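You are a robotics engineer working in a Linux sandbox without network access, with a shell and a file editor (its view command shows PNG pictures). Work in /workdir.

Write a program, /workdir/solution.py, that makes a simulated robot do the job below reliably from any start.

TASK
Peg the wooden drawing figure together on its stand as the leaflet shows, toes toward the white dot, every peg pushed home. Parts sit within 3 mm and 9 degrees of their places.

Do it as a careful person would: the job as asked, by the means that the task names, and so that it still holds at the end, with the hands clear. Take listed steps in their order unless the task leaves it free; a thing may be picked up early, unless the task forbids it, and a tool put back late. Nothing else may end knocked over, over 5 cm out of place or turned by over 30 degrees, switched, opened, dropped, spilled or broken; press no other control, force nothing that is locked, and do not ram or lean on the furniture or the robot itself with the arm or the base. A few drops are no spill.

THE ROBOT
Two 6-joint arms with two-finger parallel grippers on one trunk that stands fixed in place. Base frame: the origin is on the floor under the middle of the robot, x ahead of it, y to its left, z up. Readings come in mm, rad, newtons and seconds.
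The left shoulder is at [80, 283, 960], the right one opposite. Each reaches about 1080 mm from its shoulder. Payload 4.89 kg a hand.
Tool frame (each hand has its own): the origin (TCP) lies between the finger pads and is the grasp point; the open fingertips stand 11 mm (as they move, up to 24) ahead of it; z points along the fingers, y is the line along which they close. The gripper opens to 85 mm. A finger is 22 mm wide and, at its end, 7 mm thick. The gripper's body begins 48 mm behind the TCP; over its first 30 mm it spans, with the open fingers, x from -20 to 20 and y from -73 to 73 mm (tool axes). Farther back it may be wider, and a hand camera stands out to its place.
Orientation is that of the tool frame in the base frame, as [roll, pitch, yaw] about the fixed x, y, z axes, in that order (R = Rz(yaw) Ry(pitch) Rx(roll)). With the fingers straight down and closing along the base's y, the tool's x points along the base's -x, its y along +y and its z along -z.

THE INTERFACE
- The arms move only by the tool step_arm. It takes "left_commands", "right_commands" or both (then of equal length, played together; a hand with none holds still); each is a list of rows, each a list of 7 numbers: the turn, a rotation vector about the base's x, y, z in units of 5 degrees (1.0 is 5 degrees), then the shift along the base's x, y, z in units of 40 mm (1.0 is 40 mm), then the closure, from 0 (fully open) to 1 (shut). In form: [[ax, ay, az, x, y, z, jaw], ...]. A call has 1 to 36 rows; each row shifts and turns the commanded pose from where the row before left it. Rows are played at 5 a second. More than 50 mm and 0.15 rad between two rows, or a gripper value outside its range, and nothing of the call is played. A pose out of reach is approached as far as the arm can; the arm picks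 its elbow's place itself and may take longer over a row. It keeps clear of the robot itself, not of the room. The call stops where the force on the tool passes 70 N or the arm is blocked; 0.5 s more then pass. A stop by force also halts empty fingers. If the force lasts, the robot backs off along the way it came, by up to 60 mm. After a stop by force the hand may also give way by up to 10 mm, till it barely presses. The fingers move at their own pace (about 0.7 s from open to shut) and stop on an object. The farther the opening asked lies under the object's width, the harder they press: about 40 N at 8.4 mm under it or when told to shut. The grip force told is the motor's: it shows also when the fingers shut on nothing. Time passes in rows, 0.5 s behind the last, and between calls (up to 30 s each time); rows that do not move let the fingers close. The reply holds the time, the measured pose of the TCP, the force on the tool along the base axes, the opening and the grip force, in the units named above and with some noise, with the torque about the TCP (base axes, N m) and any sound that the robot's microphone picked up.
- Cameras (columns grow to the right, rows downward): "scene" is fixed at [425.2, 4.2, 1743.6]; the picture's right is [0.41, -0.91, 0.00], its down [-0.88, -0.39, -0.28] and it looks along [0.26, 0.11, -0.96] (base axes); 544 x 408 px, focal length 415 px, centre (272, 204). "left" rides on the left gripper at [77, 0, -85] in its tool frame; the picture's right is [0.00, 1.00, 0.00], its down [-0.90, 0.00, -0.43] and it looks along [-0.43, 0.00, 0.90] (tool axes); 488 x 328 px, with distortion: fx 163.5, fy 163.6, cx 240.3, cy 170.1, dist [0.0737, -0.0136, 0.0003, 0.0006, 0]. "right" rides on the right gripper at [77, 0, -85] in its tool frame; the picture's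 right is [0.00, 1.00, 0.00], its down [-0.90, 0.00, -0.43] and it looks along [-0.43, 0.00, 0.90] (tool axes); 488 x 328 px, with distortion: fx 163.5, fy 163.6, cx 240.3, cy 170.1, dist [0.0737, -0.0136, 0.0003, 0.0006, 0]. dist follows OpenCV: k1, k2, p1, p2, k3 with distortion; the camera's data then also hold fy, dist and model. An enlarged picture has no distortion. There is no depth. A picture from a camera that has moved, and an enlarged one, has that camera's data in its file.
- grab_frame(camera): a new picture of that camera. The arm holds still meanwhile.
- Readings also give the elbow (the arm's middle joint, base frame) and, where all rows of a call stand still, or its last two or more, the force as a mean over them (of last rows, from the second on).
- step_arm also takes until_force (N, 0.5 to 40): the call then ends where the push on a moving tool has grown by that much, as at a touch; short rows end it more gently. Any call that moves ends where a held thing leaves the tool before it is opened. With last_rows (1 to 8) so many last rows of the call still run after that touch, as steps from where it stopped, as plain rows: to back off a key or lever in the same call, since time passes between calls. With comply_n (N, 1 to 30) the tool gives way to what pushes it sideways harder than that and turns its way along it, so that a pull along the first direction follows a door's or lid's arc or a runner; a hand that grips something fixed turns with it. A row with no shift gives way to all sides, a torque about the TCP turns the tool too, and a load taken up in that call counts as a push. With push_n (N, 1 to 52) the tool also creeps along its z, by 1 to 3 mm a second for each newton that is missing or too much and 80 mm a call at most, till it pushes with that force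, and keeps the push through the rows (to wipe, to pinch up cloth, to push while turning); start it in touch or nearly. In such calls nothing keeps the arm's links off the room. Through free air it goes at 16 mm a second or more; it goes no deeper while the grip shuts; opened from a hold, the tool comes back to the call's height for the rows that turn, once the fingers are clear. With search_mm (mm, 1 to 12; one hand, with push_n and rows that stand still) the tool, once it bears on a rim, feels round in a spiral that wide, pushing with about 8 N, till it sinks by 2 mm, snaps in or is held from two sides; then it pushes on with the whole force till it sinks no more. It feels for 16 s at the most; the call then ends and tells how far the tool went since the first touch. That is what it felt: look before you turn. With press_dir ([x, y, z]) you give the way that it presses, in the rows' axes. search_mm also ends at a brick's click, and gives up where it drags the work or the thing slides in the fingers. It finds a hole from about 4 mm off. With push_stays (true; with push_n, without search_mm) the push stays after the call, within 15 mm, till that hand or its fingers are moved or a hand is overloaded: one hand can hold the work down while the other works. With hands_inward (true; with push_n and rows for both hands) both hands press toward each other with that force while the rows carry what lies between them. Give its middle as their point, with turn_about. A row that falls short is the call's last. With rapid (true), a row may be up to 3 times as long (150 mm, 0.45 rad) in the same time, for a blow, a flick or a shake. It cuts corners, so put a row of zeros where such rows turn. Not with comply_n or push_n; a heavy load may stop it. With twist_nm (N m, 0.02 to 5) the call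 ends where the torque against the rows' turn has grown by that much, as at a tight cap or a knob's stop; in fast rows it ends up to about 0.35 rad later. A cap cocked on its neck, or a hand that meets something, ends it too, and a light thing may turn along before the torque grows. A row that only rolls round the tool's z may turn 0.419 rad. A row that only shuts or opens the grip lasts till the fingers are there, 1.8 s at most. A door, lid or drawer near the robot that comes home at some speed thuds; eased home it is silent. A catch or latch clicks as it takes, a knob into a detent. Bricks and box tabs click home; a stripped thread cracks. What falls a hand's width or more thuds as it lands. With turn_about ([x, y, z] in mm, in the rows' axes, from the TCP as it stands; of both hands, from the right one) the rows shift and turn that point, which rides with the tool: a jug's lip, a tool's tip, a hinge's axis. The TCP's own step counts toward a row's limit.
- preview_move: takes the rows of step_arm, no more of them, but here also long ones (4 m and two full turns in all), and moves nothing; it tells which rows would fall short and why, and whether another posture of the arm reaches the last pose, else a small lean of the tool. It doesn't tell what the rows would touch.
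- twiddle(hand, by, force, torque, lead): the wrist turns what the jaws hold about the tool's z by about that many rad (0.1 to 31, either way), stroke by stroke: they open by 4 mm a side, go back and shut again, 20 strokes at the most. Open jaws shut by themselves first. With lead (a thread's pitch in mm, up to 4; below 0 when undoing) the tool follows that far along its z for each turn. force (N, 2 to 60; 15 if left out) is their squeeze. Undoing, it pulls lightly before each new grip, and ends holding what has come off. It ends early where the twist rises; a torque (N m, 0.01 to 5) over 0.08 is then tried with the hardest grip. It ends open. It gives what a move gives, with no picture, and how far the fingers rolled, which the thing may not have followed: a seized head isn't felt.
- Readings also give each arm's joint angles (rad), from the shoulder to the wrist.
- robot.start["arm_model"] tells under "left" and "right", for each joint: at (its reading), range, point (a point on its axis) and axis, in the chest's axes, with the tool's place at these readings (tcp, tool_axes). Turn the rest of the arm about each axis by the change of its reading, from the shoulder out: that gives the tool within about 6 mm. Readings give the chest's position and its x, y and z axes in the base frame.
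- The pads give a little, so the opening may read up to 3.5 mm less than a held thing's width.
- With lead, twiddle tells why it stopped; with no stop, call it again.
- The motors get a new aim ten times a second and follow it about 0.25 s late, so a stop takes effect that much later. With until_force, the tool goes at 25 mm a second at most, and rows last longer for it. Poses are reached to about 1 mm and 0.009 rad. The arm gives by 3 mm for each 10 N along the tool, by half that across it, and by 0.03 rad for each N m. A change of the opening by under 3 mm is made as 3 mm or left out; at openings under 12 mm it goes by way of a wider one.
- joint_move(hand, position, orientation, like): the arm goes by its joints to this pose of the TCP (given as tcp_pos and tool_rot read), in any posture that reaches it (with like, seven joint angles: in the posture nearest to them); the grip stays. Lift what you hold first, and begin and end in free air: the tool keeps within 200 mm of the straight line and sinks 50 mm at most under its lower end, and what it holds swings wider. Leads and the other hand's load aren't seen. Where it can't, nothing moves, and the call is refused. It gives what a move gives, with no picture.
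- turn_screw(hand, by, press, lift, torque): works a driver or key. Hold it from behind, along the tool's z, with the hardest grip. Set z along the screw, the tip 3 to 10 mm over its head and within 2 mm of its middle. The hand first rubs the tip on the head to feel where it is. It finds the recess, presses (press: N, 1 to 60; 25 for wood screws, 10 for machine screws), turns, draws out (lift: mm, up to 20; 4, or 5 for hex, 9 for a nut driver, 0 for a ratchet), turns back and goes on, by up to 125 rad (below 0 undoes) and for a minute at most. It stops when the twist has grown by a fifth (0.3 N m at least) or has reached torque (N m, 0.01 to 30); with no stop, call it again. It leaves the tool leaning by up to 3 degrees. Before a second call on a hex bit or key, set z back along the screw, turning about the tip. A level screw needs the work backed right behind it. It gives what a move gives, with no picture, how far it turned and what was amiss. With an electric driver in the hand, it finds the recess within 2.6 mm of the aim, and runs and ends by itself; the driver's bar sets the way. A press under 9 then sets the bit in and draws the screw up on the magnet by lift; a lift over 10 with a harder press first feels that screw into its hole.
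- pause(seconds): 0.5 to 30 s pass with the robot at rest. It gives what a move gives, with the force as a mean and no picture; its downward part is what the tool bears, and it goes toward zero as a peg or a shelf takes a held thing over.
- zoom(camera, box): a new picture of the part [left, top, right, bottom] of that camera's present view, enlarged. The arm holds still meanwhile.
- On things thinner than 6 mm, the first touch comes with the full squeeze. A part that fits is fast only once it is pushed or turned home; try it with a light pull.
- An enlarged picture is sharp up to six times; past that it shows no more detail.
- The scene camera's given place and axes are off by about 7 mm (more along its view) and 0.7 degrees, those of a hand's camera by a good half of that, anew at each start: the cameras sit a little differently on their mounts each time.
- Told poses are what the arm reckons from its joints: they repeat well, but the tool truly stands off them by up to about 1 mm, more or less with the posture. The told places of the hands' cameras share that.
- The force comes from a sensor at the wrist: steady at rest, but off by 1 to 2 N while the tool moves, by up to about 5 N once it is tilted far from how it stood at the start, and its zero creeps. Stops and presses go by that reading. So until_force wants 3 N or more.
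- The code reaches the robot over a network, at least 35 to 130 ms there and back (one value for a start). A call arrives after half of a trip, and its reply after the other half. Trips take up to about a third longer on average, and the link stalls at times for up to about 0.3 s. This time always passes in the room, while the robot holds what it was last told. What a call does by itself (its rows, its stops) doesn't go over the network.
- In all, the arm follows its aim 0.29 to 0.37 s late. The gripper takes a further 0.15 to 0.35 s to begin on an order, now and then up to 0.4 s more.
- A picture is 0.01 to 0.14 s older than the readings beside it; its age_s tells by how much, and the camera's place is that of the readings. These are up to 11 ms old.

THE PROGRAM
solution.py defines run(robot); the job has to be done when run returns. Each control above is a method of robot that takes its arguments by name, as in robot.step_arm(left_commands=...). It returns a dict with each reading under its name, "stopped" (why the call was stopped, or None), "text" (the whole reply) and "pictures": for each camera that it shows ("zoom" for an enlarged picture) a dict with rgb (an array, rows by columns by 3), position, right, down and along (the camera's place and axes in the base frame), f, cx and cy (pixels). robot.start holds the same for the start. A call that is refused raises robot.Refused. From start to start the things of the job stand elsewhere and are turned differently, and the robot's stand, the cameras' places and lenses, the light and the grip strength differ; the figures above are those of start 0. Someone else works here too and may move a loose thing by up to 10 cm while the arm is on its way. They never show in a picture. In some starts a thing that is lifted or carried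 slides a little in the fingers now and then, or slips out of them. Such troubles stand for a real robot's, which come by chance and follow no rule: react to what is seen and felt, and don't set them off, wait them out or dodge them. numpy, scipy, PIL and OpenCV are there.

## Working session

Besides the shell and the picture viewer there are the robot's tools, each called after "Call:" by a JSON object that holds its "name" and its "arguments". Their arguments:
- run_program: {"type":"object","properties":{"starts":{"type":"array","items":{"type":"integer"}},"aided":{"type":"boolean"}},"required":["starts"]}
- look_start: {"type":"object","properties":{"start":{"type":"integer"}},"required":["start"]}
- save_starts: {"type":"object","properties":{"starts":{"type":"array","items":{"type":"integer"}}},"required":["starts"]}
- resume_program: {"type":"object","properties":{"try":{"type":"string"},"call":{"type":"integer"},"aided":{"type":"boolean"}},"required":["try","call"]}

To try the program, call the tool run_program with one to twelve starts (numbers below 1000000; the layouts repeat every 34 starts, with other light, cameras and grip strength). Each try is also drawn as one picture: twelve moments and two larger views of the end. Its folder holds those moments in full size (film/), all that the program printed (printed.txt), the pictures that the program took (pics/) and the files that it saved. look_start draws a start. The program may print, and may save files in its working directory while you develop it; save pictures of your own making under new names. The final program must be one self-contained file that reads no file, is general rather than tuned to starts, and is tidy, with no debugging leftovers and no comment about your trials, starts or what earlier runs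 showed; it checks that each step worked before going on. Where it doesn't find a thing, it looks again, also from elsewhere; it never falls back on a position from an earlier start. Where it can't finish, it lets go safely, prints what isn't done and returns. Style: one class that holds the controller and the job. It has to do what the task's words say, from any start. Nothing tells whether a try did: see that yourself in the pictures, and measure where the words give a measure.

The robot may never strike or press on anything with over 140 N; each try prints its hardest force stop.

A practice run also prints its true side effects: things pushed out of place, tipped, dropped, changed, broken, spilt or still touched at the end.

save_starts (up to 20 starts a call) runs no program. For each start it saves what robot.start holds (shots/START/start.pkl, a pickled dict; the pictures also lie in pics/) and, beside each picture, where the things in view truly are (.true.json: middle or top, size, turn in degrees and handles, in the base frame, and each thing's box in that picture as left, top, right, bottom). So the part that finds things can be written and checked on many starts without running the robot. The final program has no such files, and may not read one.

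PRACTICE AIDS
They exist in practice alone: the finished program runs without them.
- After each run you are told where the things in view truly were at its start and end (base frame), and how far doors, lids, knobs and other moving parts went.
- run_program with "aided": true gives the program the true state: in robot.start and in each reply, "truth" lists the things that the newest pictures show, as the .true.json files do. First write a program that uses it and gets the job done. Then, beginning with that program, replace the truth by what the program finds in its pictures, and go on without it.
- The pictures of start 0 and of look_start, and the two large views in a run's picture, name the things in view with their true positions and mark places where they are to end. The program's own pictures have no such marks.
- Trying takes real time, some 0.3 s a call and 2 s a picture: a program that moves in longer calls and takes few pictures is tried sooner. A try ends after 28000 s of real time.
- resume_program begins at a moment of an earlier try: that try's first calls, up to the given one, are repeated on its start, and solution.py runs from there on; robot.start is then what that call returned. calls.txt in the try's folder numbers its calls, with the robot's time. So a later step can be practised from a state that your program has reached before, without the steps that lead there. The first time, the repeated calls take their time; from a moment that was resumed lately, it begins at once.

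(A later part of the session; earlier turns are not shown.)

Call:
{"name": "run_program", "arguments": {"starts": [5,19,12,10,41,47,52], "aided": true}}

```text
start 5: the program ran to its end; ended at 1619 s after 1333 calls; force stops 0; side effects: none; picture: runs/026_start5/film.png
truly, at the start (base frame, mm): figure stand middle [825.0, 50.0, 748.0], turned -58.0 degrees; wooden foot middle [828.0, 178.0, 746.0], turned 83.0 degrees; wooden shin middle [690.0, 313.0, 772.0], turned -90.0 degrees; wooden thigh middle [661.0, 354.0, 747.0], turned -74.0 degrees; wooden foot middle [904.0, -81.0, 753.0], turned -27.0 degrees; wooden shin middle [880.0, -313.0, 772.0], turned -90.0 degrees; wooden thigh middle [667.0, -367.0, 747.0], turned -59.0 degrees; wooden pelvis middle [702.0, 157.0, 759.0], turned -4.0 degrees; waist ball middle [734.0, -323.0, 752.0], turned -75.0 degrees; wooden chest middle [591.0, -336.0, 743.0], turned -180.0 degrees; wooden neck middle [705.0, -10.0, 750.0], turned -79.0 degrees; wooden head middle [616.0, -14.0, 758.0], turned 33.0 degrees; red beret middle [682.0, 94.0, 749.0], turned 43.0 degrees; wooden upper arm middle [808.0, 212.0, 764.0], turned 17.0 degrees; wooden forearm middle [845.0, 306.0, 760.0], turned 75.0 degrees; wooden hand middle [690.0, 235.0, 758.0], turned -90.0 degrees
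truly, at the end (base frame, mm): figure stand middle [824.0, 50.0, 748.0], turned -58.0 degrees; wooden foot middle [810.0, 56.0, 763.0], turned -58.0 degrees; wooden shin middle [831.0, 40.0, 801.0], turned -142.0 degrees; wooden thigh middle [818.0, 61.0, 858.0], turned 83.0 degrees; wooden foot middle [824.0, 35.0, 763.0], turned -58.0 degrees; wooden shin middle [818.0, 61.0, 801.0], turned -157.0 degrees; wooden thigh middle [831.0, 40.0, 858.0], turned 76.0 degrees; wooden pelvis middle [824.0, 50.0, 902.0], turned 122.0 degrees; waist ball middle [824.0, 50.0, 925.0], turned -4.0 degrees; wooden chest middle [824.0, 50.0, 958.0], turned -58.0 degrees; wooden neck middle [824.0, 50.0, 985.0], turned -50.0 degrees; wooden head middle [824.0, 50.0, 1007.0], turned 150.0 degrees; red beret middle [824.0, 50.0, 1028.0], turned -22.0 degrees; wooden upper arm middle [803.0, 86.0, 997.0], turned -132.0 degrees; wooden forearm middle [792.0, 103.0, 1030.0], turned 60.0 degrees; wooden hand middle [783.0, 118.0, 1055.0], turned 124.0 degrees
The figure stands whole on its stand.

start 19: the program ran to its end; ended at 1506 s after 1263 calls; force stops 0; side effects: none; picture: runs/026_start19/film.png
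truly, at the start (base frame, mm): figure stand middle [786.0, 6.0, 748.0], turned 13.0 degrees; wooden foot middle [663.0, 83.0, 753.0], turned -74.0 degrees; wooden shin middle [690.0, 313.0, 772.0], turned -90.0 degrees; wooden thigh middle [814.0, 354.0, 747.0], turned 65.0 degrees; wooden foot middle [847.0, -126.0, 753.0], turned -64.0 degrees; wooden shin middle [880.0, -313.0, 772.0], turned -90.0 degrees; wooden thigh middle [640.0, -219.0, 747.0], turned 154.0 degrees; wooden pelvis middle [728.0, 208.0, 752.0], turned -68.0 degrees; waist ball middle [648.0, -338.0, 752.0], turned -46.0 degrees; wooden chest middle [646.0, -89.0, 767.0], turned 60.0 degrees; wooden neck middle [891.0, -5.0, 750.0], turned 58.0 degrees; wooden head middle [915.0, -64.0, 758.0], turned -18.0 degrees; red beret middle [734.0, 122.0, 748.0], turned 152.0 degrees; wooden upper arm middle [665.0, 20.0, 764.0], turned -173.0 degrees; wooden forearm middle [659.0, 208.0, 760.0], turned -169.0 degrees; wooden hand middle [690.0, 235.0, 758.0], turned -90.0 degrees
truly, at the end (base frame, mm): figure stand middle [785.0, 5.0, 748.0], turned 13.0 degrees; wooden foot middle [799.0, 0.0, 763.0], turned 12.0 degrees; wooden shin middle [773.0, 3.0, 801.0], turned 104.0 degrees; wooden thigh middle [773.0, 3.0, 858.0], turned 96.0 degrees; wooden foot middle [775.0, -6.0, 763.0], turned 13.0 degrees; wooden shin middle [798.0, 8.0, 801.0], turned -72.0 degrees; wooden thigh middle [797.0, 8.0, 858.0], turned 102.0 degrees; wooden pelvis middle [785.0, 5.0, 902.0], turned -167.0 degrees; waist ball middle [785.0, 5.0, 925.0], turned -43.0 degrees; wooden chest middle [785.0, 5.0, 958.0], turned -167.0 degrees; wooden neck middle [785.0, 5.0, 985.0], turned -4.0 degrees; wooden head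 middle [785.0, 5.0, 1007.0], turned 81.0 degrees; red beret middle [785.0, 5.0, 1028.0], turned -56.0 degrees; wooden upper arm middle [826.0, 15.0, 997.0], turned -124.0 degrees; wooden forearm middle [723.0, -9.0, 1029.0], turned 128.0 degrees; wooden hand middle [863.0, 23.0, 1055.0], turned 8.0 degrees
The figure stands whole on its stand.

start 12: the program ran to its end; ended at 1696 s after 1322 calls; force stops 0; side effects: none; picture: runs/026_start12/film.png
truly, at the start (base frame, mm): figure stand middle [850.0, 89.0, 748.0], turned -8.0 degrees; wooden foot middle [728.0, 307.0, 753.0], turned -125.0 degrees; wooden shin middle [690.0, 413.0, 772.0], turned -90.0 degrees; wooden thigh middle [627.0, 416.0, 747.0], turned 71.0 degrees; wooden foot middle [684.0, 59.0, 753.0], turned -20.0 degrees; wooden shin middle [880.0, -213.0, 772.0], turned -90.0 degrees; wooden thigh middle [826.0, -143.0, 747.0], turned -157.0 degrees; wooden pelvis middle [826.0, 329.0, 757.0], turned -27.0 degrees; waist ball middle [624.0, -271.0, 752.0], turned 0.0 degrees; wooden chest middle [686.0, -12.0, 767.0], turned 172.0 degrees; wooden neck middle [805.0, 185.0, 750.0], turned 78.0 degrees; wooden head middle [629.0, 65.0, 758.0], turned -15.0 degrees; red beret middle [909.0, 299.0, 748.0], turned -153.0 degrees; wooden upper arm middle [847.0, 226.0, 764.0], turned 98.0 degrees; wooden forearm middle [633.0, 176.0, 760.0], turned -13.0 degrees; wooden hand middle [690.0, 335.0, 758.0], turned -90.0 degrees
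truly, at the end (base frame, mm): figure stand middle [848.0, 87.0, 748.0], turned -8.0 degrees; wooden foot middle [834.0, 81.0, 763.0], turned -8.0 degrees; wooden shin middle [860.0, 86.0, 801.0], turned 122.0 degrees; wooden thigh middle [836.0, 89.0, 858.0], turned 83.0 degrees; wooden foot middle [859.0, 77.0, 763.0], turned -8.0 degrees; wooden shin middle [836.0, 89.0, 801.0], turned -8.0 degrees; wooden thigh middle [860.0, 86.0, 858.0], turned 112.0 degrees; wooden pelvis middle [848.0, 87.0, 902.0], turned -9.0 degrees; waist ball middle [848.0, 88.0, 925.0], turned 110.0 degrees; wooden chest middle [848.0, 88.0, 958.0], turned 172.0 degrees; wooden neck middle [848.0, 88.0, 985.0], turned 82.0 degrees; wooden head middle [848.0, 88.0, 1007.0], turned -170.0 degrees; red beret middle [848.0, 88.0, 1028.0], turned -125.0 degrees; wooden upper arm middle [807.0, 93.0, 997.0], turned -8.0 degrees; wooden forearm middle [785.0, 96.0, 1029.0], turned -98.0 degrees; wooden hand middle [929.0, 75.0, 1053.0], turned -9.0 degrees
The figure stands whole on its stand.

start 10: the program ran to its end; ended at 1420 s after 1239 calls; force stops 0; side effects: none; picture: runs/026_start10/film.png
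truly, at the start (base frame, mm): figure stand middle [772.0, 79.0, 748.0], turned 180.0 degrees; wooden foot middle [743.0, 224.0, 753.0], turned 51.0 degrees; wooden shin middle [690.0, 363.0, 772.0], turned -90.0 degrees; wooden thigh middle [820.0, 356.0, 747.0], turned 25.0 degrees; wooden foot middle [901.0, -1.0, 753.0], turned 30.0 degrees; wooden shin middle [880.0, -263.0, 772.0], turned -90.0 degrees; wooden thigh middle [835.0, -258.0, 747.0], turned 14.0 degrees; wooden pelvis middle [732.0, 284.0, 757.0], turned -60.0 degrees; waist ball middle [948.0, -212.0, 744.0], turned -179.0 degrees; wooden chest middle [741.0, -45.0, 751.0], turned 147.0 degrees; wooden neck middle [724.0, 166.0, 750.0], turned 64.0 degrees; wooden head middle [653.0, -19.0, 758.0], turned 140.0 degrees; red beret middle [914.0, 255.0, 749.0], turned -16.0 degrees; wooden upper arm middle [826.0, 188.0, 764.0], turned 27.0 degrees; wooden forearm middle [644.0, 358.0, 760.0], turned -26.0 degrees; wooden hand middle [690.0, 285.0, 758.0], turned -90.0 degrees
truly, at the end (base frame, mm): figure stand middle [770.0, 79.0, 748.0], turned -179.0 degrees; wooden foot middle [758.0, 88.0, 763.0], turned -179.0 degrees; wooden shin middle [783.0, 79.0, 801.0], turned -88.0 degrees; wooden thigh middle [783.0, 79.0, 858.0], turned -29.0 degrees; wooden foot middle [783.0, 88.0, 763.0], turned -179.0 degrees; wooden shin middle [758.0, 79.0, 801.0], turned -83.0 degrees; wooden thigh middle [758.0, 79.0, 858.0], turned 91.0 degrees; wooden pelvis middle [771.0, 79.0, 902.0], turned -180.0 degrees; waist ball middle [771.0, 79.0, 925.0], turned -167.0 degrees; wooden chest middle [771.0, 79.0, 958.0], turned 1.0 degrees; wooden neck middle [771.0, 79.0, 985.0], turned 127.0 degrees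; wooden head middle [771.0, 79.0, 1007.0], turned 147.0 degrees; red beret middle [771.0, 79.0, 1028.0], turned -28.0 degrees; wooden upper arm middle [813.0, 80.0, 997.0], turned 147.0 degrees; wooden forearm middle [707.0, 78.0, 1029.0], turned -178.0 degrees; wooden hand middle [851.0, 81.0, 1054.0], turned 3.0 degrees
The figure stands whole on its stand.

start 41: the program ran to its end; ended at 2217 s after 1913 calls; force stops 0; side effects: none; picture: runs/026_start41/film.png
truly, at the start (base frame, mm): figure stand middle [838.0, 152.0, 748.0], turned 148.0 degrees; wooden foot middle [729.0, 324.0, 753.0], turned -159.0 degrees; wooden shin middle [690.0, 413.0, 772.0], turned -90.0 degrees; wooden thigh middle [946.0, 374.0, 765.0], turned 57.0 degrees; wooden foot middle [589.0, 110.0, 738.0], turned 90.0 degrees; wooden shin middle [880.0, -213.0, 772.0], turned -90.0 degrees; wooden thigh middle [737.0, -258.0, 747.0], turned 155.0 degrees; wooden pelvis middle [716.0, 218.0, 757.0], turned 92.0 degrees; waist ball middle [900.0, -270.0, 752.0], turned 147.0 degrees; wooden chest middle [694.0, 34.0, 767.0], turned 156.0 degrees; wooden neck middle [671.0, 157.0, 750.0], turned -132.0 degrees; wooden head middle [822.0, -2.0, 758.0], turned 174.0 degrees; red beret middle [921.0, 285.0, 748.0], turned -72.0 degrees; wooden upper arm middle [663.0, 204.0, 764.0], turned -86.0 degrees; wooden forearm middle [633.0, 224.0, 760.0], turned -97.0 degrees; wooden hand middle [690.0, 335.0, 758.0], turned -90.0 degrees
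truly, at the end (base frame, mm): figure stand middle [838.0, 151.0, 748.0], turned 148.0 degrees; wooden foot middle [867.0, 148.0, 767.0], turned -34.0 degrees; wooden shin middle [887.0, 192.0, 764.0], turned -10.0 degrees; wooden thigh middle [917.0, 241.0, 756.0], turned -40.0 degrees; wooden foot middle [848.0, 166.0, 772.0], turned 139.0 degrees; wooden shin middle [872.0, 201.0, 769.0], turned 6.0 degrees; wooden thigh middle [898.0, 252.0, 760.0], turned 160.0 degrees; wooden pelvis middle [929.0, 285.0, 752.0], turned 149.0 degrees; waist ball middle [944.0, 317.0, 747.0], turned 158.0 degrees; wooden chest middle [961.0, 346.0, 745.0], turned 149.0 degrees; wooden neck middle [977.0, 370.0, 744.0], turned -35.0 degrees; wooden head middle [990.0, 390.0, 745.0], turned 148.0 degrees; red beret middle [1003.0, 409.0, 747.0], turned -61.0 degrees; wooden upper arm middle [948.0, 402.0, 740.0], turned 1.0 degrees; wooden forearm middle [1056.0, 380.0, 737.0], turned -116.0 degrees; wooden hand middle [955.0, 476.0, 735.0], turned 171.0 degrees
Not done: foot, foot, shin, shin, thigh, thigh, pelvis, waist, chest, neck, head, beret, upper arm, upper arm, forearm, forearm, hand, hand (no foot was found).

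start 47: the program ran to its end; ended at 1605 s after 1246 calls; force stops 0; side effects: none; picture: runs/026_start47/film.png
truly, at the start (base frame, mm): figure stand middle [901.0, -41.0, 748.0], turned 5.0 degrees; wooden foot middle [879.0, 136.0, 753.0], turned 28.0 degrees; wooden shin middle [740.0, 263.0, 772.0], turned -90.0 degrees; wooden thigh middle [863.0, 305.0, 747.0], turned -107.0 degrees; wooden foot middle [662.0, -96.0, 753.0], turned -17.0 degrees; wooden shin middle [930.0, -363.0, 772.0], turned -90.0 degrees; wooden thigh middle [685.0, -284.0, 747.0], turned 43.0 degrees; wooden pelvis middle [889.0, 85.0, 758.0], turned -177.0 degrees; waist ball middle [908.0, -450.0, 738.0], turned 156.0 degrees; wooden chest middle [776.0, -88.0, 767.0], turned 60.0 degrees; wooden neck middle [979.0, 163.0, 750.0], turned -34.0 degrees; wooden head middle [663.0, -337.0, 758.0], turned -104.0 degrees; red beret middle [753.0, 33.0, 749.0], turned 117.0 degrees; wooden upper arm middle [814.0, 58.0, 764.0], turned 103.0 degrees; wooden forearm middle [697.0, 140.0, 760.0], turned 86.0 degrees; wooden hand middle [740.0, 185.0, 758.0], turned -90.0 degrees
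truly, at the end (base frame, mm): figure stand middle [900.0, -40.0, 748.0], turned 1.0 degrees; wooden foot middle [888.0, -49.0, 763.0], turned 1.0 degrees; wooden shin middle [913.0, -40.0, 801.0], turned 19.0 degrees; wooden thigh middle [888.0, -41.0, 858.0], turned 75.0 degrees; wooden foot middle [913.0, -49.0, 763.0], turned 1.0 degrees; wooden shin middle [888.0, -41.0, 801.0], turned -8.0 degrees; wooden thigh middle [913.0, -40.0, 858.0], turned 126.0 degrees; wooden pelvis middle [900.0, -40.0, 902.0], turned -178.0 degrees; waist ball middle [900.0, -40.0, 925.0], turned -52.0 degrees; wooden chest middle [900.0, -40.0, 958.0], turned -177.0 degrees; wooden neck middle [900.0, -40.0, 985.0], turned 23.0 degrees; wooden head middle [900.0, -40.0, 1007.0], turned 7.0 degrees; red beret middle [900.0, -40.0, 1028.0], turned 17.0 degrees; wooden upper arm middle [942.0, -38.0, 997.0], turned 121.0 degrees; wooden forearm middle [964.0, -37.0, 1029.0], turned -175.0 degrees; wooden hand middle [818.0, -45.0, 1053.0], turned -179.0 degrees
The figure stands whole on its stand.

start 52: the program ran to its end; ended at 1651 s after 1381 calls; force stops 0; side effects: none; picture: runs/026_start52/film.png
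truly, at the start (base frame, mm): figure stand middle [894.0, 18.0, 748.0], turned -91.0 degrees; wooden foot middle [917.0, 113.0, 753.0], turned 91.0 degrees; wooden shin middle [740.0, 313.0, 772.0], turned -90.0 degrees; wooden thigh middle [996.0, 330.0, 765.0], turned 93.0 degrees; wooden foot middle [703.0, -88.0, 753.0], turned -32.0 degrees; wooden shin middle [930.0, -313.0, 772.0], turned -90.0 degrees; wooden thigh middle [797.0, -322.0, 747.0], turned -3.0 degrees; wooden pelvis middle [766.0, -18.0, 757.0], turned 163.0 degrees; waist ball middle [788.0, -267.0, 752.0], turned 127.0 degrees; wooden chest middle [781.0, -122.0, 751.0], turned 81.0 degrees; wooden neck middle [865.0, 168.0, 750.0], turned 106.0 degrees; wooden head middle [681.0, -18.0, 758.0], turned -170.0 degrees; red beret middle [780.0, 227.0, 749.0], turned -97.0 degrees; wooden upper arm middle [757.0, 76.0, 764.0], turned 60.0 degrees; wooden forearm middle [678.0, 227.0, 760.0], turned -56.0 degrees; wooden hand middle [740.0, 235.0, 758.0], turned -90.0 degrees
truly, at the end (base frame, mm): figure stand middle [895.0, 17.0, 748.0], turned -92.0 degrees; wooden foot middle [886.0, 5.0, 763.0], turned -92.0 degrees; wooden shin middle [894.0, 4.0, 801.0], turned -45.0 degrees; wooden thigh middle [895.0, 29.0, 858.0], turned 58.0 degrees; wooden foot middle [886.0, 30.0, 763.0], turned -91.0 degrees; wooden shin middle [895.0, 29.0, 801.0], turned 0.0 degrees; wooden thigh middle [894.0, 4.0, 858.0], turned 147.0 degrees; wooden pelvis middle [895.0, 17.0, 902.0], turned 88.0 degrees; waist ball middle [895.0, 17.0, 925.0], turned 58.0 degrees; wooden chest middle [895.0, 17.0, 958.0], turned -91.0 degrees; wooden neck middle [895.0, 17.0, 985.0], turned 117.0 degrees; wooden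 head middle [895.0, 17.0, 1007.0], turned 80.0 degrees; red beret middle [895.0, 17.0, 1028.0], turned -66.0 degrees; wooden upper arm middle [896.0, 58.0, 997.0], turned -171.0 degrees; wooden forearm middle [896.0, 79.0, 1030.0], turned 86.0 degrees; wooden hand middle [896.0, 96.0, 1055.0], turned -94.0 degrees
The figure stands whole on its stand.
```

```bash
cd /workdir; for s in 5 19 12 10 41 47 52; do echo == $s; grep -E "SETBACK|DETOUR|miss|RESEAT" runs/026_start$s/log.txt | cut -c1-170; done
```

```text
== 5
234 t271 DETOUR foot at[827 175 746] t90>86 l90/w33/d4/x6=4.6
262 t313 DETOUR foot at[773 -60 746] t92>0 r30/w33/d4/x-6=5.1
736 t950   miss stopped in row 9 (left hand): the force on the tool changed by as much as was asked; the c 29.1 13.04
738 t953   SETBACK the left hand did not get hold of the neck
== 19
== 12
703 t887   SETBACK the neck is not where it was
1169 t1502   RESEAT hand
== 10
1074 t1272   SETBACK the hand is not where it was
== 41
239 t279 DETOUR foot at[589 107 738] t90>0 l45/w33/d3/x4=5.7
1216 t1531   SETBACK the hand and its hole cannot be made out
== 47
1102 t1430   RESEAT hand
== 52
248 t272 DETOUR foot at[914 113 753] t1>0 l30/w33/d7/x5=2.2
331 t359 DETOUR foot at[703 36 753] t0>0 l15/w17/d4/x-6=2.7
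893 t1080   SETBACK the left arm was stopped on its way: stopped in row 7 (left hand): the held thing left the
```

```bash
cd /workdir; tail -75 runs/026_start41/log.txt | cut -c1-190; tail -40 runs/026_start41/truth.log | cut -c1-150
```

```text
1202 t1513   sight [0.1 -1.0 0.0 4.0 4.2 14.1] [19 21 46 51] [3 23 47 107]
1209 t1519   sight [-2.0 -1.0 -0.6 4.0 5.9 13.6] [29 33 46 51 53 58] [0 18 46 107 21 114]
1216 t1531   sight [-1.4 -1.1 -0.3 3.8 5.9 14.1] [31 34 46 51 53 58 53 68] [0 20 50 107 18 113 6 101]
1216 t1531   SETBACK the hand and its hole cannot be made out
1255 t1572   there hand [0. 0. 2.] [ 8.  0. 39.]
1259 t1577   there hand [ 1.  0.  5. 47.] [ 8.  0. 42. 83.]
1262 t1581   there hand [ 8.  0. 46. 67. 26.] [ 9.  0. 56. 84. 64.]
1262 t1581   there forearm [ 0. 29. 29.] [ 20.  99. 119.]
1266 t1585   there forearm [ 1. 42.  2. 16.] [ 10.  96. 116. 102.]
1270 t1590   there forearm [  0.  91. 111.  16.  92.] [  0.  94. 114.  55. 105.]
1270 t1590   there beret [54. 68. 81.] [60. 81. 86.]
1270 t1590  inspect gone [] stand:0.92 foot:0.77 foot:0.80 shin:0.88 shin:0.88 thigh:0.84 thigh:0.87 pelvis:0.76 waist:0.85 chest:0.82 neck:0.89 head:0.87 beret:0.87 upper arm:0.87 upper arm
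1270 t1590      foot [-1.7 -0.0 -0.9 0.3 -0.4 0.1] [12.9 5.8 5.4]
1270 t1590      foot [-1.5 0.5 -0.4 0.3 -0.5 0.2] [-12.1 5.7 5.6]
1270 t1590      shin [0.0 0.6 0.2 -0.1 0.2 -0.0] [-12.0 0.9 48.8]
1270 t1590      shin [-0.6 0.5 -0.2 -0.1 -0.2 0.0] [12.9 1.1 48.7]
1270 t1590      thigh [-0.6 1.5 0.4 -0.0 0.0 0.0] [13.1 4.2 106.1]
1270 t1590      thigh [1.4 0.0 -0.1 -0.0 -0.1 -0.1] [-11.8 3.9 106.1]
1270 t1590      pelvis [2.8 -0.2 0.1 -0.1 0.0 -0.2] [0.7 6.5 147.6]
1270 t1590      waist [0.7 0.0 -0.0 -0.2 -0.2 -0.1] [0.9 8.0 171.6]
1270 t1590      chest [0.1 0.1 1.2 -0.1 0.0 -0.2] [0.8 10.2 206.2]
1270 t1590      neck [0.0 0.0 -0.0 -0.2 -0.2 -0.2] [0.6 11.8 230.6]
1270 t1590      head [0.0 0.1 0.1 -0.0 0.1 -0.1] [0.5 13.3 254.9]
1270 t1590      beret [-0.2 -0.3 -0.1 -0.1 -0.1 0.5] [0.6 14.4 274.6]
1270 t1590      upper arm [-2.5 -1.1 -0.3 0.1 0.3 0.1] [-42.6 11.2 241.9]
1270 t1590      upper arm [-1.9 -0.2 0.4 -0.3 -0.1 0.1] [43.7 13.9 242.0]
1270 t1590      forearm [0.5 -1.9 -0.2 -0.3 -0.3 0.3] [65.1 16.6 274.6]
1270 t1590      forearm [1.6 0.8 0.1 0.1 -0.2 0.3] [-64.3 12.7 274.3]
1270 t1590      hand [-1.3 0.3 -2.0 -0.8 0.3 -0.2] [-81.7 14.4 298.3]
1273 t1597   held 0.80 [-0.2 0.6 0.3 0.1 0.2 -0.2] gap 8.1
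1278 t1613   held 0.84 [0.1 0.4 -0.5 -0.5 0.0 0.1] gap 8.1
1339 t1669 GRIP hand at[689 105 742] t90>34 r90/w15/d2/x-2=5.3
1345 t1690   look 0.90 [0.1 0.0 -0.4 -0.4 -0.1 -0.2]
1360 t1716   held 0.72 [-0.0 0.1 0.6 -0.3 0.1 -0.4] gap 14.8
1371 t1726   sight [1.0 0.2 0.7 -0.4 -7.9 16.9] [62 73 40 43] [44 64 101 117]
1382 t1733   depth [-0.4 -1.2 1.0 0.1 0.0 -0.3] [-0.7 -2.2 2.0]
1382 t1733   square 1.67
1390 t1736   depth [0.5 -1.6 0.3 -0.1 1.1 -0.8] [-0.6 -1.4 1.5]
1390 t1736   square 1.04
1398 t1740   depth [1.1 -2.2 -0.3 -0.1 2.2 -0.5] [-0.7 -1.3 1.4]
1407 t1746   seat [0.9 -3.2 0.5 -3.4 3.8 -0.6] 0.18 -20.28
1452 t1788   there hand [ 2. 10.  2.] [44. 91. 46.]
1455 t1793   there hand [ 3. 11.  1. 11.] [46. 90. 47. 67.]
1459 t1798   there hand [ 2. 12.  2. 10. 10.] [47. 88. 49. 67. 72.]
1463 t1805   there hand [ 3. 11.  2.  9.  9. 16.] [47. 88. 48. 66. 72. 91.]
1463 t1805   there hand [ 0. 26.  0.] [53. 81.  0.]
1468 t1810   there hand [ 0. 26.  0. 16.] [55. 81.  0. 71.]
1472 t1815   there hand [ 0. 20.  0. 14. 39.] [57. 82.  0. 71. 58.]
1476 t1820   there hand [ 0. 22.  0. 12. 43. 24.] [60. 82.  0. 71. 58. 72.]
1476 t1820   there forearm [ 0. 15.  0.] [127. 115.  15.]
1476 t1820   there forearm [10. 25. 23.] [116. 126. 131.]
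1479 t1824   there forearm [11. 27. 24. 28.] [116. 124. 131.  99.]
1483 t1827   there forearm [11. 27. 23. 29. 22.] [116. 122. 131.  99. 104.]
1487 t1833   there forearm [11. 29. 23. 28. 21.  6.] [116. 122. 130.  99. 103. 100.]
1487 t1833   there upper arm [13. 24.  8.] [139. 139. 149.]
1487 t1833   there upper arm [10. 27.  6.] [141. 119. 123.]
1487 t1833   there beret [0. 1. 0.] [ 85. 100.  86.]
1487 t1833   there head [ 6. 16. 20.] [110. 115. 105.]
1490 t1836   there head [ 1. 15. 19. 24.] [110. 115. 105. 101.]
1494 t1840   there head [ 1. 15. 18. 22. 34.] [110. 115. 105. 101.  98.]
1500 t1845   there head [ 1. 16. 18. 23. 34. 38.] [110. 115. 107. 101.  98. 108.]
1500 t1845   there neck [ 3. 23.  2.] [53. 66. 58.]
1504 t1849   there neck [ 0. 22.  2. 15.] [53. 67. 53. 67.]
1507 t1852   there neck [ 0. 21.  4. 14.  8.] [53. 68. 52. 67. 60.]
1510 t1859   there neck [ 0. 22.  4. 12.  9.  8.] [53. 67. 52. 67. 60. 62.]
1510 t1859   there chest [ 6. 35. 32.] [264. 246. 290.]
1510 t1859   there waist [1. 0. 1.] [59. 67. 59.]
1510 t1859   there pelvis [4. 6. 5.] [143. 114. 131.]
1510 t1859   there thigh [ 6. 29. 18.] [161. 158. 159.]
1510 t1859   there thigh [5. 7. 3.] [158. 154. 155.]
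1510 t1859   there shin [ 0. 27.  5.] [146. 139. 143.]
1510 t1859   there shin [ 7. 20.  5.] [144. 140. 141.]
1510 t1859   there foot [ 7. 12. 18.] [118. 118. 117.]
1510 t1859   there foot [ 7. 13.  6.] [117. 126. 105.]
1510 t1859  inspect gone ['hand', 'hand', 'forearm', 'forearm', 'upper arm', 'upper arm', 'beret', 'head', 'neck', 'chest', 'waist', 'pelvis', 'thigh', 'thigh', 'shin', 'shin', 'foot', 'foot
1406 waist ball [860.0, 183.0, 924.0] -> [862.0, 186.0, 923.0] tilt 24 yaw 88.0
1406 wooden head [881.0, 218.0, 997.0] -> [882.0, 221.0, 995.0] tilt 34 yaw 166.0
1406 wooden upper arm [842.0, 235.0, 988.0] -> [844.0, 237.0, 987.0] tilt 43 yaw -47.0
1406 wooden forearm [940.0, 194.0, 1017.0] -> [942.0, 197.0, 1015.0] tilt 45 yaw 20.0
1406 wooden hand [823.0, 279.0, 1038.0] -> [825.0, 282.0, 1036.0] tilt 47 yaw 150.0
1407 wooden thigh [859.0, 159.0, 859.0] -> [861.0, 162.0, 859.0] tilt 17 yaw 10.0
1407 wooden thigh [838.0, 173.0, 859.0] -> [840.0, 175.0, 859.0] tilt 17 yaw 60.0
1407 wooden neck [875.0, 208.0, 978.0] -> [877.0, 212.0, 976.0] tilt 32 yaw 19.0
1407 red beret [887.0, 230.0, 1014.0] -> [890.0, 233.0, 1012.0] tilt 35 yaw -162.0
1407 wooden hand [825.0, 282.0, 1036.0] -> [827.0, 284.0, 1035.0] tilt 48 yaw 150.0
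1408 wooden foot [854.0, 152.0, 763.0] -> [855.0, 154.0, 768.0] tilt 18 yaw 148.0
1408 wooden shin [852.0, 149.0, 802.0] -> [858.0, 160.0, 807.0] tilt 24 yaw -120.0
1408 wooden thigh [861.0, 162.0, 859.0] -> [870.0, 183.0, 859.0] tilt 29 yaw -1.0
1408 wooden foot [832.0, 165.0, 763.0] -> [834.0, 168.0, 768.0] tilt 17 yaw 148.0
1408 wooden shin [831.0, 162.0, 802.0] -> [837.0, 174.0, 807.0] tilt 25 yaw -155.0
1408 wooden thigh [840.0, 175.0, 859.0] -> [849.0, 197.0, 858.0] tilt 30 yaw 57.0
1408 wooden pelvis [857.0, 179.0, 901.0] -> [870.0, 210.0, 897.0] tilt 33 yaw 145.0
1408 waist ball [862.0, 186.0, 923.0] -> [878.0, 222.0, 917.0] tilt 42 yaw 91.0
1408 wooden chest [869.0, 198.0, 953.0] -> [890.0, 244.0, 940.0] tilt 48 yaw 147.0
1408 wooden neck [877.0, 212.0, 976.0] -> [900.0, 262.0, 958.0] tilt 52 yaw 8.0
1408 wooden head [882.0, 221.0, 995.0] -> [909.0, 278.0, 971.0] tilt 56 yaw 162.0
1408 red beret [890.0, 233.0, 1012.0] -> [918.0, 293.0, 983.0] tilt 56 yaw -172.0
1408 wooden upper arm [844.0, 237.0, 987.0] -> [870.0, 292.0, 963.0] tilt 60 yaw -30.0
1408 wooden forearm [942.0, 197.0, 1015.0] -> [970.0, 259.0, 989.0] tilt 59 yaw 1.0
1408 wooden hand [827.0, 284.0, 1035.0] -> [861.0, 352.0, 995.0] tilt 64 yaw 165.0
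1409 wooden foot [855.0, 154.0, 768.0] -> [867.0, 148.0, 767.0] tilt 83 yaw -34.0
1409 wooden shin [858.0, 160.0, 807.0] -> [887.0, 192.0, 764.0] tilt 100 yaw -10.0
1409 wooden thigh [870.0, 183.0, 859.0] -> [917.0, 241.0, 756.0] tilt 97 yaw -40.0
1409 wooden foot [834.0, 168.0, 768.0] -> [848.0, 166.0, 772.0] tilt 104 yaw 139.0
1409 wooden shin [837.0, 174.0, 807.0] -> [872.0, 201.0, 769.0] tilt 101 yaw 6.0
1409 wooden thigh [849.0, 197.0, 858.0] -> [898.0, 252.0, 760.0] tilt 98 yaw 160.0
1409 wooden pelvis [870.0, 210.0, 897.0] -> [929.0, 285.0, 752.0] tilt 97 yaw 149.0
1409 waist ball [878.0, 222.0, 917.0] -> [944.0, 317.0, 747.0] tilt 94 yaw 158.0
1409 wooden chest [890.0, 244.0, 940.0] -> [961.0, 346.0, 745.0] tilt 93 yaw 149.0
1409 wooden neck [900.0, 262.0, 958.0] -> [977.0, 370.0, 744.0] tilt 91 yaw -35.0
1409 wooden head [909.0, 278.0, 971.0] -> [990.0, 390.0, 745.0] tilt 86 yaw 148.0
1409 red beret [918.0, 293.0, 983.0] -> [1003.0, 409.0, 747.0] tilt 84 yaw -61.0
1409 wooden upper arm [870.0, 292.0, 963.0] -> [948.0, 402.0, 740.0] tilt 97 yaw 1.0
1409 wooden forearm [970.0, 259.0, 989.0] -> [1056.0, 380.0, 737.0] tilt 95 yaw -116.0
1409 wooden hand [861.0, 352.0, 995.0] -> [955.0, 476.0, 735.0] tilt 92 yaw 171.0
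```

```bash
cd /workdir; grep -E "^(8|9|1[0-4])[0-9][0-9] " runs/026_start41/truth.log | grep -E "chest|head|beret|pelvis|foot" | cut -c1-120 | head -70; grep -nE "GRIP|seat|square|depth|sight" runs/026_start41/log.txt | sed -n '/pelvis/,$p' | cut -c1-150 | head -80
```

```text
803 red beret [921.0, 285.0, 748.0] -> [920.0, 285.0, 768.0] tilt 40 yaw -72.0
804 red beret [920.0, 285.0, 768.0] -> [832.0, 172.0, 1056.0] tilt 7 yaw -153.0
805 red beret [832.0, 172.0, 1056.0] -> [838.0, 151.0, 1073.0] tilt 1 yaw -158.0
809 red beret [838.0, 151.0, 1073.0] -> [839.0, 151.0, 1045.0] tilt 2 yaw -158.0
827 red beret [839.0, 151.0, 1045.0] -> [838.0, 150.0, 1041.0] tilt 1 yaw -158.0
830 red beret [838.0, 150.0, 1041.0] -> [837.0, 151.0, 1028.0] tilt 1 yaw -158.0
930 wooden pelvis [839.0, 150.0, 903.0] -> [837.0, 152.0, 902.0] tilt 0 yaw 149.0
1089 wooden pelvis [837.0, 152.0, 902.0] -> [845.0, 146.0, 903.0] tilt 0 yaw 149.0
1089 wooden chest [838.0, 151.0, 958.0] -> [843.0, 148.0, 959.0] tilt 5 yaw 147.0
1097 wooden pelvis [845.0, 146.0, 903.0] -> [839.0, 151.0, 902.0] tilt 0 yaw 149.0
1097 wooden chest [843.0, 148.0, 959.0] -> [838.0, 151.0, 958.0] tilt 0 yaw 148.0
1111 wooden pelvis [839.0, 151.0, 902.0] -> [846.0, 144.0, 903.0] tilt 1 yaw 149.0
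1111 wooden chest [838.0, 151.0, 958.0] -> [843.0, 145.0, 960.0] tilt 5 yaw 148.0
1111 wooden head [838.0, 151.0, 1007.0] -> [840.0, 147.0, 1008.0] tilt 5 yaw 168.0
1111 red beret [837.0, 151.0, 1028.0] -> [838.0, 148.0, 1029.0] tilt 5 yaw -158.0
1119 wooden pelvis [846.0, 144.0, 903.0] -> [850.0, 139.0, 903.0] tilt 3 yaw 149.0
1119 wooden chest [843.0, 145.0, 960.0] -> [847.0, 140.0, 960.0] tilt 7 yaw 148.0
1119 wooden head [840.0, 147.0, 1008.0] -> [842.0, 143.0, 1009.0] tilt 7 yaw 167.0
1119 red beret [838.0, 148.0, 1029.0] -> [839.0, 145.0, 1030.0] tilt 7 yaw -158.0
1127 wooden pelvis [850.0, 139.0, 903.0] -> [839.0, 151.0, 902.0] tilt 0 yaw 150.0
1127 wooden chest [847.0, 140.0, 960.0] -> [838.0, 151.0, 958.0] tilt 0 yaw 150.0
1127 wooden head [842.0, 143.0, 1009.0] -> [838.0, 151.0, 1007.0] tilt 0 yaw 170.0
1127 red beret [839.0, 145.0, 1030.0] -> [838.0, 151.0, 1028.0] tilt 0 yaw -156.0
1181 wooden pelvis [839.0, 151.0, 902.0] -> [842.0, 149.0, 903.0] tilt 1 yaw 149.0
1181 wooden chest [838.0, 151.0, 958.0] -> [843.0, 149.0, 959.0] tilt 1 yaw 150.0
1181 wooden head [838.0, 151.0, 1007.0] -> [844.0, 149.0, 1007.0] tilt 1 yaw 170.0
1181 red beret [838.0, 151.0, 1028.0] -> [844.0, 149.0, 1028.0] tilt 1 yaw -156.0
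1182 wooden pelvis [842.0, 149.0, 903.0] -> [838.0, 151.0, 902.0] tilt 0 yaw 149.0
1182 wooden chest [843.0, 149.0, 959.0] -> [838.0, 151.0, 958.0] tilt 0 yaw 150.0
1182 wooden head [844.0, 149.0, 1007.0] -> [838.0, 151.0, 1007.0] tilt 0 yaw 170.0
1182 red beret [844.0, 149.0, 1028.0] -> [838.0, 151.0, 1028.0] tilt 0 yaw -156.0
1183 wooden pelvis [838.0, 151.0, 902.0] -> [842.0, 153.0, 902.0] tilt 2 yaw 149.0
1183 wooden chest [838.0, 151.0, 958.0] -> [844.0, 154.0, 958.0] tilt 2 yaw 150.0
1183 wooden head [838.0, 151.0, 1007.0] -> [844.0, 155.0, 1007.0] tilt 2 yaw 170.0
1183 red beret [838.0, 151.0, 1028.0] -> [845.0, 155.0, 1028.0] tilt 2 yaw -156.0
1184 wooden chest [844.0, 154.0, 958.0] -> [841.0, 155.0, 958.0] tilt 2 yaw 150.0
1184 red beret [845.0, 155.0, 1028.0] -> [842.0, 157.0, 1028.0] tilt 2 yaw -156.0
1185 wooden head [844.0, 155.0, 1007.0] -> [841.0, 154.0, 1007.0] tilt 1 yaw 169.0
1185 red beret [842.0, 157.0, 1028.0] -> [841.0, 154.0, 1028.0] tilt 1 yaw -156.0
1187 wooden pelvis [842.0, 153.0, 902.0] -> [842.0, 156.0, 902.0] tilt 3 yaw 149.0
1187 wooden chest [841.0, 155.0, 958.0] -> [844.0, 159.0, 958.0] tilt 3 yaw 150.0
1187 wooden head [841.0, 154.0, 1007.0] -> [845.0, 161.0, 1007.0] tilt 3 yaw 169.0
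1187 red beret [841.0, 154.0, 1028.0] -> [846.0, 162.0, 1028.0] tilt 3 yaw -156.0
1353 wooden head [845.0, 161.0, 1007.0] -> [847.0, 164.0, 1007.0] tilt 4 yaw 169.0
1353 red beret [846.0, 162.0, 1028.0] -> [847.0, 165.0, 1028.0] tilt 4 yaw -156.0
1355 wooden chest [844.0, 159.0, 958.0] -> [846.0, 162.0, 958.0] tilt 5 yaw 149.0
1355 red beret [847.0, 165.0, 1028.0] -> [849.0, 167.0, 1028.0] tilt 5 yaw -156.0
1375 wooden pelvis [842.0, 156.0, 902.0] -> [842.0, 159.0, 902.0] tilt 5 yaw 148.0
1375 wooden head [847.0, 164.0, 1007.0] -> [847.0, 167.0, 1007.0] tilt 5 yaw 169.0
1391 wooden chest [846.0, 162.0, 958.0] -> [843.0, 162.0, 958.0] tilt 5 yaw 148.0
1399 wooden chest [843.0, 162.0, 958.0] -> [847.0, 167.0, 958.0] tilt 8 yaw 148.0
1399 wooden head [847.0, 167.0, 1007.0] -> [850.0, 172.0, 1006.0] tilt 8 yaw 168.0
1399 red beret [849.0, 167.0, 1028.0] -> [852.0, 175.0, 1027.0] tilt 8 yaw -157.0
1400 wooden pelvis [842.0, 159.0, 902.0] -> [848.0, 167.0, 902.0] tilt 12 yaw 148.0
1400 wooden chest [847.0, 167.0, 958.0] -> [856.0, 181.0, 957.0] tilt 19 yaw 149.0
1400 wooden head [850.0, 172.0, 1006.0] -> [865.0, 196.0, 1003.0] tilt 24 yaw 167.0
1400 red beret [852.0, 175.0, 1027.0] -> [869.0, 204.0, 1022.0] tilt 24 yaw -159.0
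1401 wooden pelvis [848.0, 167.0, 902.0] -> [853.0, 173.0, 902.0] tilt 16 yaw 148.0
1401 wooden chest [856.0, 181.0, 957.0] -> [863.0, 190.0, 955.0] tilt 24 yaw 149.0
1401 wooden head [865.0, 196.0, 1003.0] -> [874.0, 209.0, 999.0] tilt 29 yaw 167.0
1401 red beret [869.0, 204.0, 1022.0] -> [879.0, 218.0, 1018.0] tilt 29 yaw -160.0
1402 wooden chest [863.0, 190.0, 955.0] -> [865.0, 193.0, 955.0] tilt 25 yaw 149.0
1402 wooden head [874.0, 209.0, 999.0] -> [877.0, 213.0, 999.0] tilt 30 yaw 167.0
1402 red beret [879.0, 218.0, 1018.0] -> [882.0, 222.0, 1017.0] tilt 30 yaw -161.0
1403 wooden pelvis [853.0, 173.0, 902.0] -> [855.0, 177.0, 902.0] tilt 18 yaw 148.0
1403 wooden chest [865.0, 193.0, 955.0] -> [867.0, 196.0, 954.0] tilt 26 yaw 149.0
1403 wooden head [877.0, 213.0, 999.0] -> [879.0, 216.0, 997.0] tilt 32 yaw 167.0
1403 red beret [882.0, 222.0, 1017.0] -> [885.0, 226.0, 1015.0] tilt 32 yaw -161.0
1404 wooden head [879.0, 216.0, 997.0] -> [881.0, 218.0, 997.0] tilt 33 yaw 167.0
1405 wooden chest [867.0, 196.0, 954.0] -> [869.0, 198.0, 953.0] tilt 28 yaw 149.0
42:519 t648 GRIP pelvis at[716 217 760] t0>0 l23/w29/d11/x-0=1.6
45:550 t692   sight [-0.2 0.9 -0.3 0.6 -1.1 16.9] [81 102 83 99] [170 179 278 298]
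46:561 t701   depth [-0.0 -0.5 -1.4 -0.0 0.3 0.2] [0.4 -1.5 1.3]
47:561 t701   square 0.14
48:570 t707   seat [0.5 -0.1 -1.2 -0.0 0.2 -0.1] 0.93 1.88
49:570 t707 GRIP waist at[900 -271 756] t1>0 r60/w23/d5/x-7=2.2
52:603 t768   sight [-0.1 1.0 -0.2 -0.2 -0.0 17.6] [69 74 41 62] [46 62 108 148]
53:613 t775   depth [-0.3 0.1 -0.2 0.4 -0.2 0.2] [0.7 -0.9 4.3]
54:622 t781   seat [-0.1 0.5 -0.0 0.1 0.1 0.2] 0.75 7.61
55:622 t781 GRIP chest at[694 33 773] t0>0 l0/w29/d19/x0=0.9
58:654 t828   sight [-0.4 0.2 0.1 -0.2 0.4 17.0] [126 145 206 253] [30 32 76 88]
59:665 t836   depth [0.2 -0.1 -0.5 -0.1 -0.4 -0.0] [-0.3 -1.6 3.6]
60:665 t836   square -0.32
61:674 t842   seat [0.0 0.4 -0.6 -0.0 -0.2 0.0] 0.88 4.96
62:674 t842 GRIP neck at[671 156 754] t0>0 l15/w13/d5/x0=1.7
65:707 t902   sight [0.1 -0.1 -0.3 0.2 0.5 16.9] [47 54 51 59] [186 217 214 258]
66:718 t909   depth [-0.0 0.3 0.0 0.1 -0.2 -0.7] [-0.6 -1.6 2.2]
67:727 t916   seat [0.1 0.0 -0.0 -0.1 -0.2 0.0] 0.76 2.56
68:727 t916 GRIP head at[822 -3 764] t0>0 l15/w26/d11/x0=1.0
71:758 t974   sight [-0.6 -1.2 0.0 -0.1 -0.3 16.3] [74 81 58 65] [5 7 47 52]
72:767 t988   sight [0.3 -1.3 -0.1 -0.0 0.1 16.4] [74 81 58 66 55 77] [5 7 46 52 39 49]
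73:778 t996   depth [-0.3 0.7 0.1 0.1 0.2 0.0] [-0.6 -1.2 2.5]
74:787 t1002   seat [0.2 0.4 0.2 -0.2 0.1 0.1] 0.82 -0.48
75:787 t1002 GRIP beret at[924 284 751] t39>0 l45/w35/d5/x0=1.6
78:818 t1056   sight [1.1 3.4 -0.3 -0.2 1.0 18.1] [47 95 46 49] [62 88 92 104]
79:826 t1063   sight [0.9 3.7 -0.1 0.0 0.2 17.6] [32 96 40 50 89 96] [72 95 91 104 96 111]
80:837 t1071   depth [-0.1 0.0 0.0 -0.7 -0.1 0.5] [0.4 -1.6 2.6]
81:846 t1077   seat [0.1 0.4 -0.2 -0.3 -0.0 0.4] 0.89 3.13
82:846 t1077 GRIP upper arm at[663 203 768] t0>30 l0/w15/d7/x-0=1.3
85:877 t1124   sight [-0.4 0.2 0.3 -0.4 -0.5 17.6] [75 90 48 53] [143 180 197 222]
86:888 t1132   depth [1.0 0.2 -0.3 0.2 0.1 0.1] [-0.7 -0.8 3.1]
87:888 t1132   square 0.11
88:897 t1138   seat [-1.3 -0.6 -0.4 0.1 0.2 0.1] 0.9 2.94
89:897 t1138 GRIP upper arm at[658 -285 759] t0>30 r45/w15/d6/x-1=2.1
92:927 t1185   sight [-0.3 0.6 0.3 0.3 0.5 17.1] [60 100 78 88] [152 185 64 78]
93:937 t1192   depth [1.0 -0.1 1.1 -0.2 0.1 -0.0] [-0.9 -1.8 2.2]
94:937 t1192   square -1.29
95:945 t1195   depth [0.5 -0.4 1.9 -0.3 -0.0 -0.1] [-0.7 -1.4 0.9]
96:945 t1195   square -0.86
97:954 t1201   seat [-1.1 -0.9 0.5 -0.2 0.1 0.1] 0.88 2.52
98:954 t1201 GRIP forearm at[633 223 764] t0>31 l60/w12/d20/x-4=1.6
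101:987 t1260   sight [1.1 0.2 0.1 0.4 0.7 17.0] [47 55 50 55] [32 42 115 130]
102:996 t1266   depth [-0.5 0.9 -0.0 -0.1 -0.0 0.1] [-0.5 -1.6 0.3]
103:996 t1266   square -0.98
104:1005 t1272   seat [0.1 -1.1 0.0 -0.3 -0.1 0.3] 0.88 0.46
105:1005 t1272 GRIP forearm at[624 -244 763] t0>31 l0/w12/d10/x-0=1.4
108:1034 t1327   sight [0.1 -1.2 -0.1 -1.2 0.1 17.9] [55 71 26 42] [95 102 121 135]
109:1045 t1335   depth [-0.3 -0.1 0.4 0.3 -0.1 0.3] [-0.2 -0.5 0.5]
110:1045 t1335   square -0.68
111:1054 t1342   seat [1.1 0.2 0.1 0.1 -0.2 0.2] 0.78 0.3
112:1054 t1342 GRIP hand at[690 334 761] t0>32 l0/w8/d8/x0=1.4
115:1087 t1400   sight [-0.3 0.1 -0.3 -0.0 -1.1 17.3] [26 31 34 50] [65 85 89 108]
116:1096 t1406   depth [1.1 3.6 -0.6 2.8 -0.3 2.8] [-0.8 -0.5 0.9]
117:1107 t1413   sight [-0.3 -2.9 0.8 -1.8 1.1 14.7] [37 46 31 49] [70 79 87 107]
118:1118 t1421   depth [1.0 3.4 0.7 1.4 0.8 2.7] [-0.1 -0.4 0.7]
119:1126 t1425   depth [0.9 3.1 -0.4 1.2 0.3 2.9] [-0.2 -0.6 2.0]
120:1126 t1425   square -0.16
121:1134 t1431   seat [-1.4 0.6 -1.3 -0.8 0.4 0.0] 0.43 792.86
143:1172 t1463 GRIP hand at[785 -214 761] t0>33 l60/w8/d12/x-3=2.7
146:1202 t1513   sight [0.1 -1.0 0.0 4.0 4.2 14.1] [19 21 46 51] [3 23 47 107]
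147:1209 t1519   sight [-2.0 -1.0 -0.6 4.0 5.9 13.6] [29 33 46 51 53 58] [0 18 46 107 21 114]
148:1216 t1531   sight [-1.4 -1.1 -0.3 3.8 5.9 14.1] [31 34 46 51 53 58 53 68] [0 20 50 107 18 113 6 101]
177:1339 t1669 GRIP hand at[689 105 742] t90>34 r90/w15/d2/x-2=5.3
180:1371 t1726   sight [1.0 0.2 0.7 -0.4 -7.9 16.9] [62 73 40 43] [44 64 101 117]
181:1382 t1733   depth [-0.4 -1.2 1.0 0.1 0.0 -0.3] [-0.7 -2.2 2.0]
182:1382 t1733   square 1.67
183:1390 t1736   depth [0.5 -1.6 0.3 -0.1 1.1 -0.8] [-0.6 -1.4 1.5]
184:1390 t1736   square 1.04
185:1398 t1740   depth [1.1 -2.2 -0.3 -0.1 2.2 -0.5] [-0.7 -1.3 1.4]
186:1407 t1746   seat [0.9 -3.2 0.5 -3.4 3.8 -0.6] 0.18 -20.28
```

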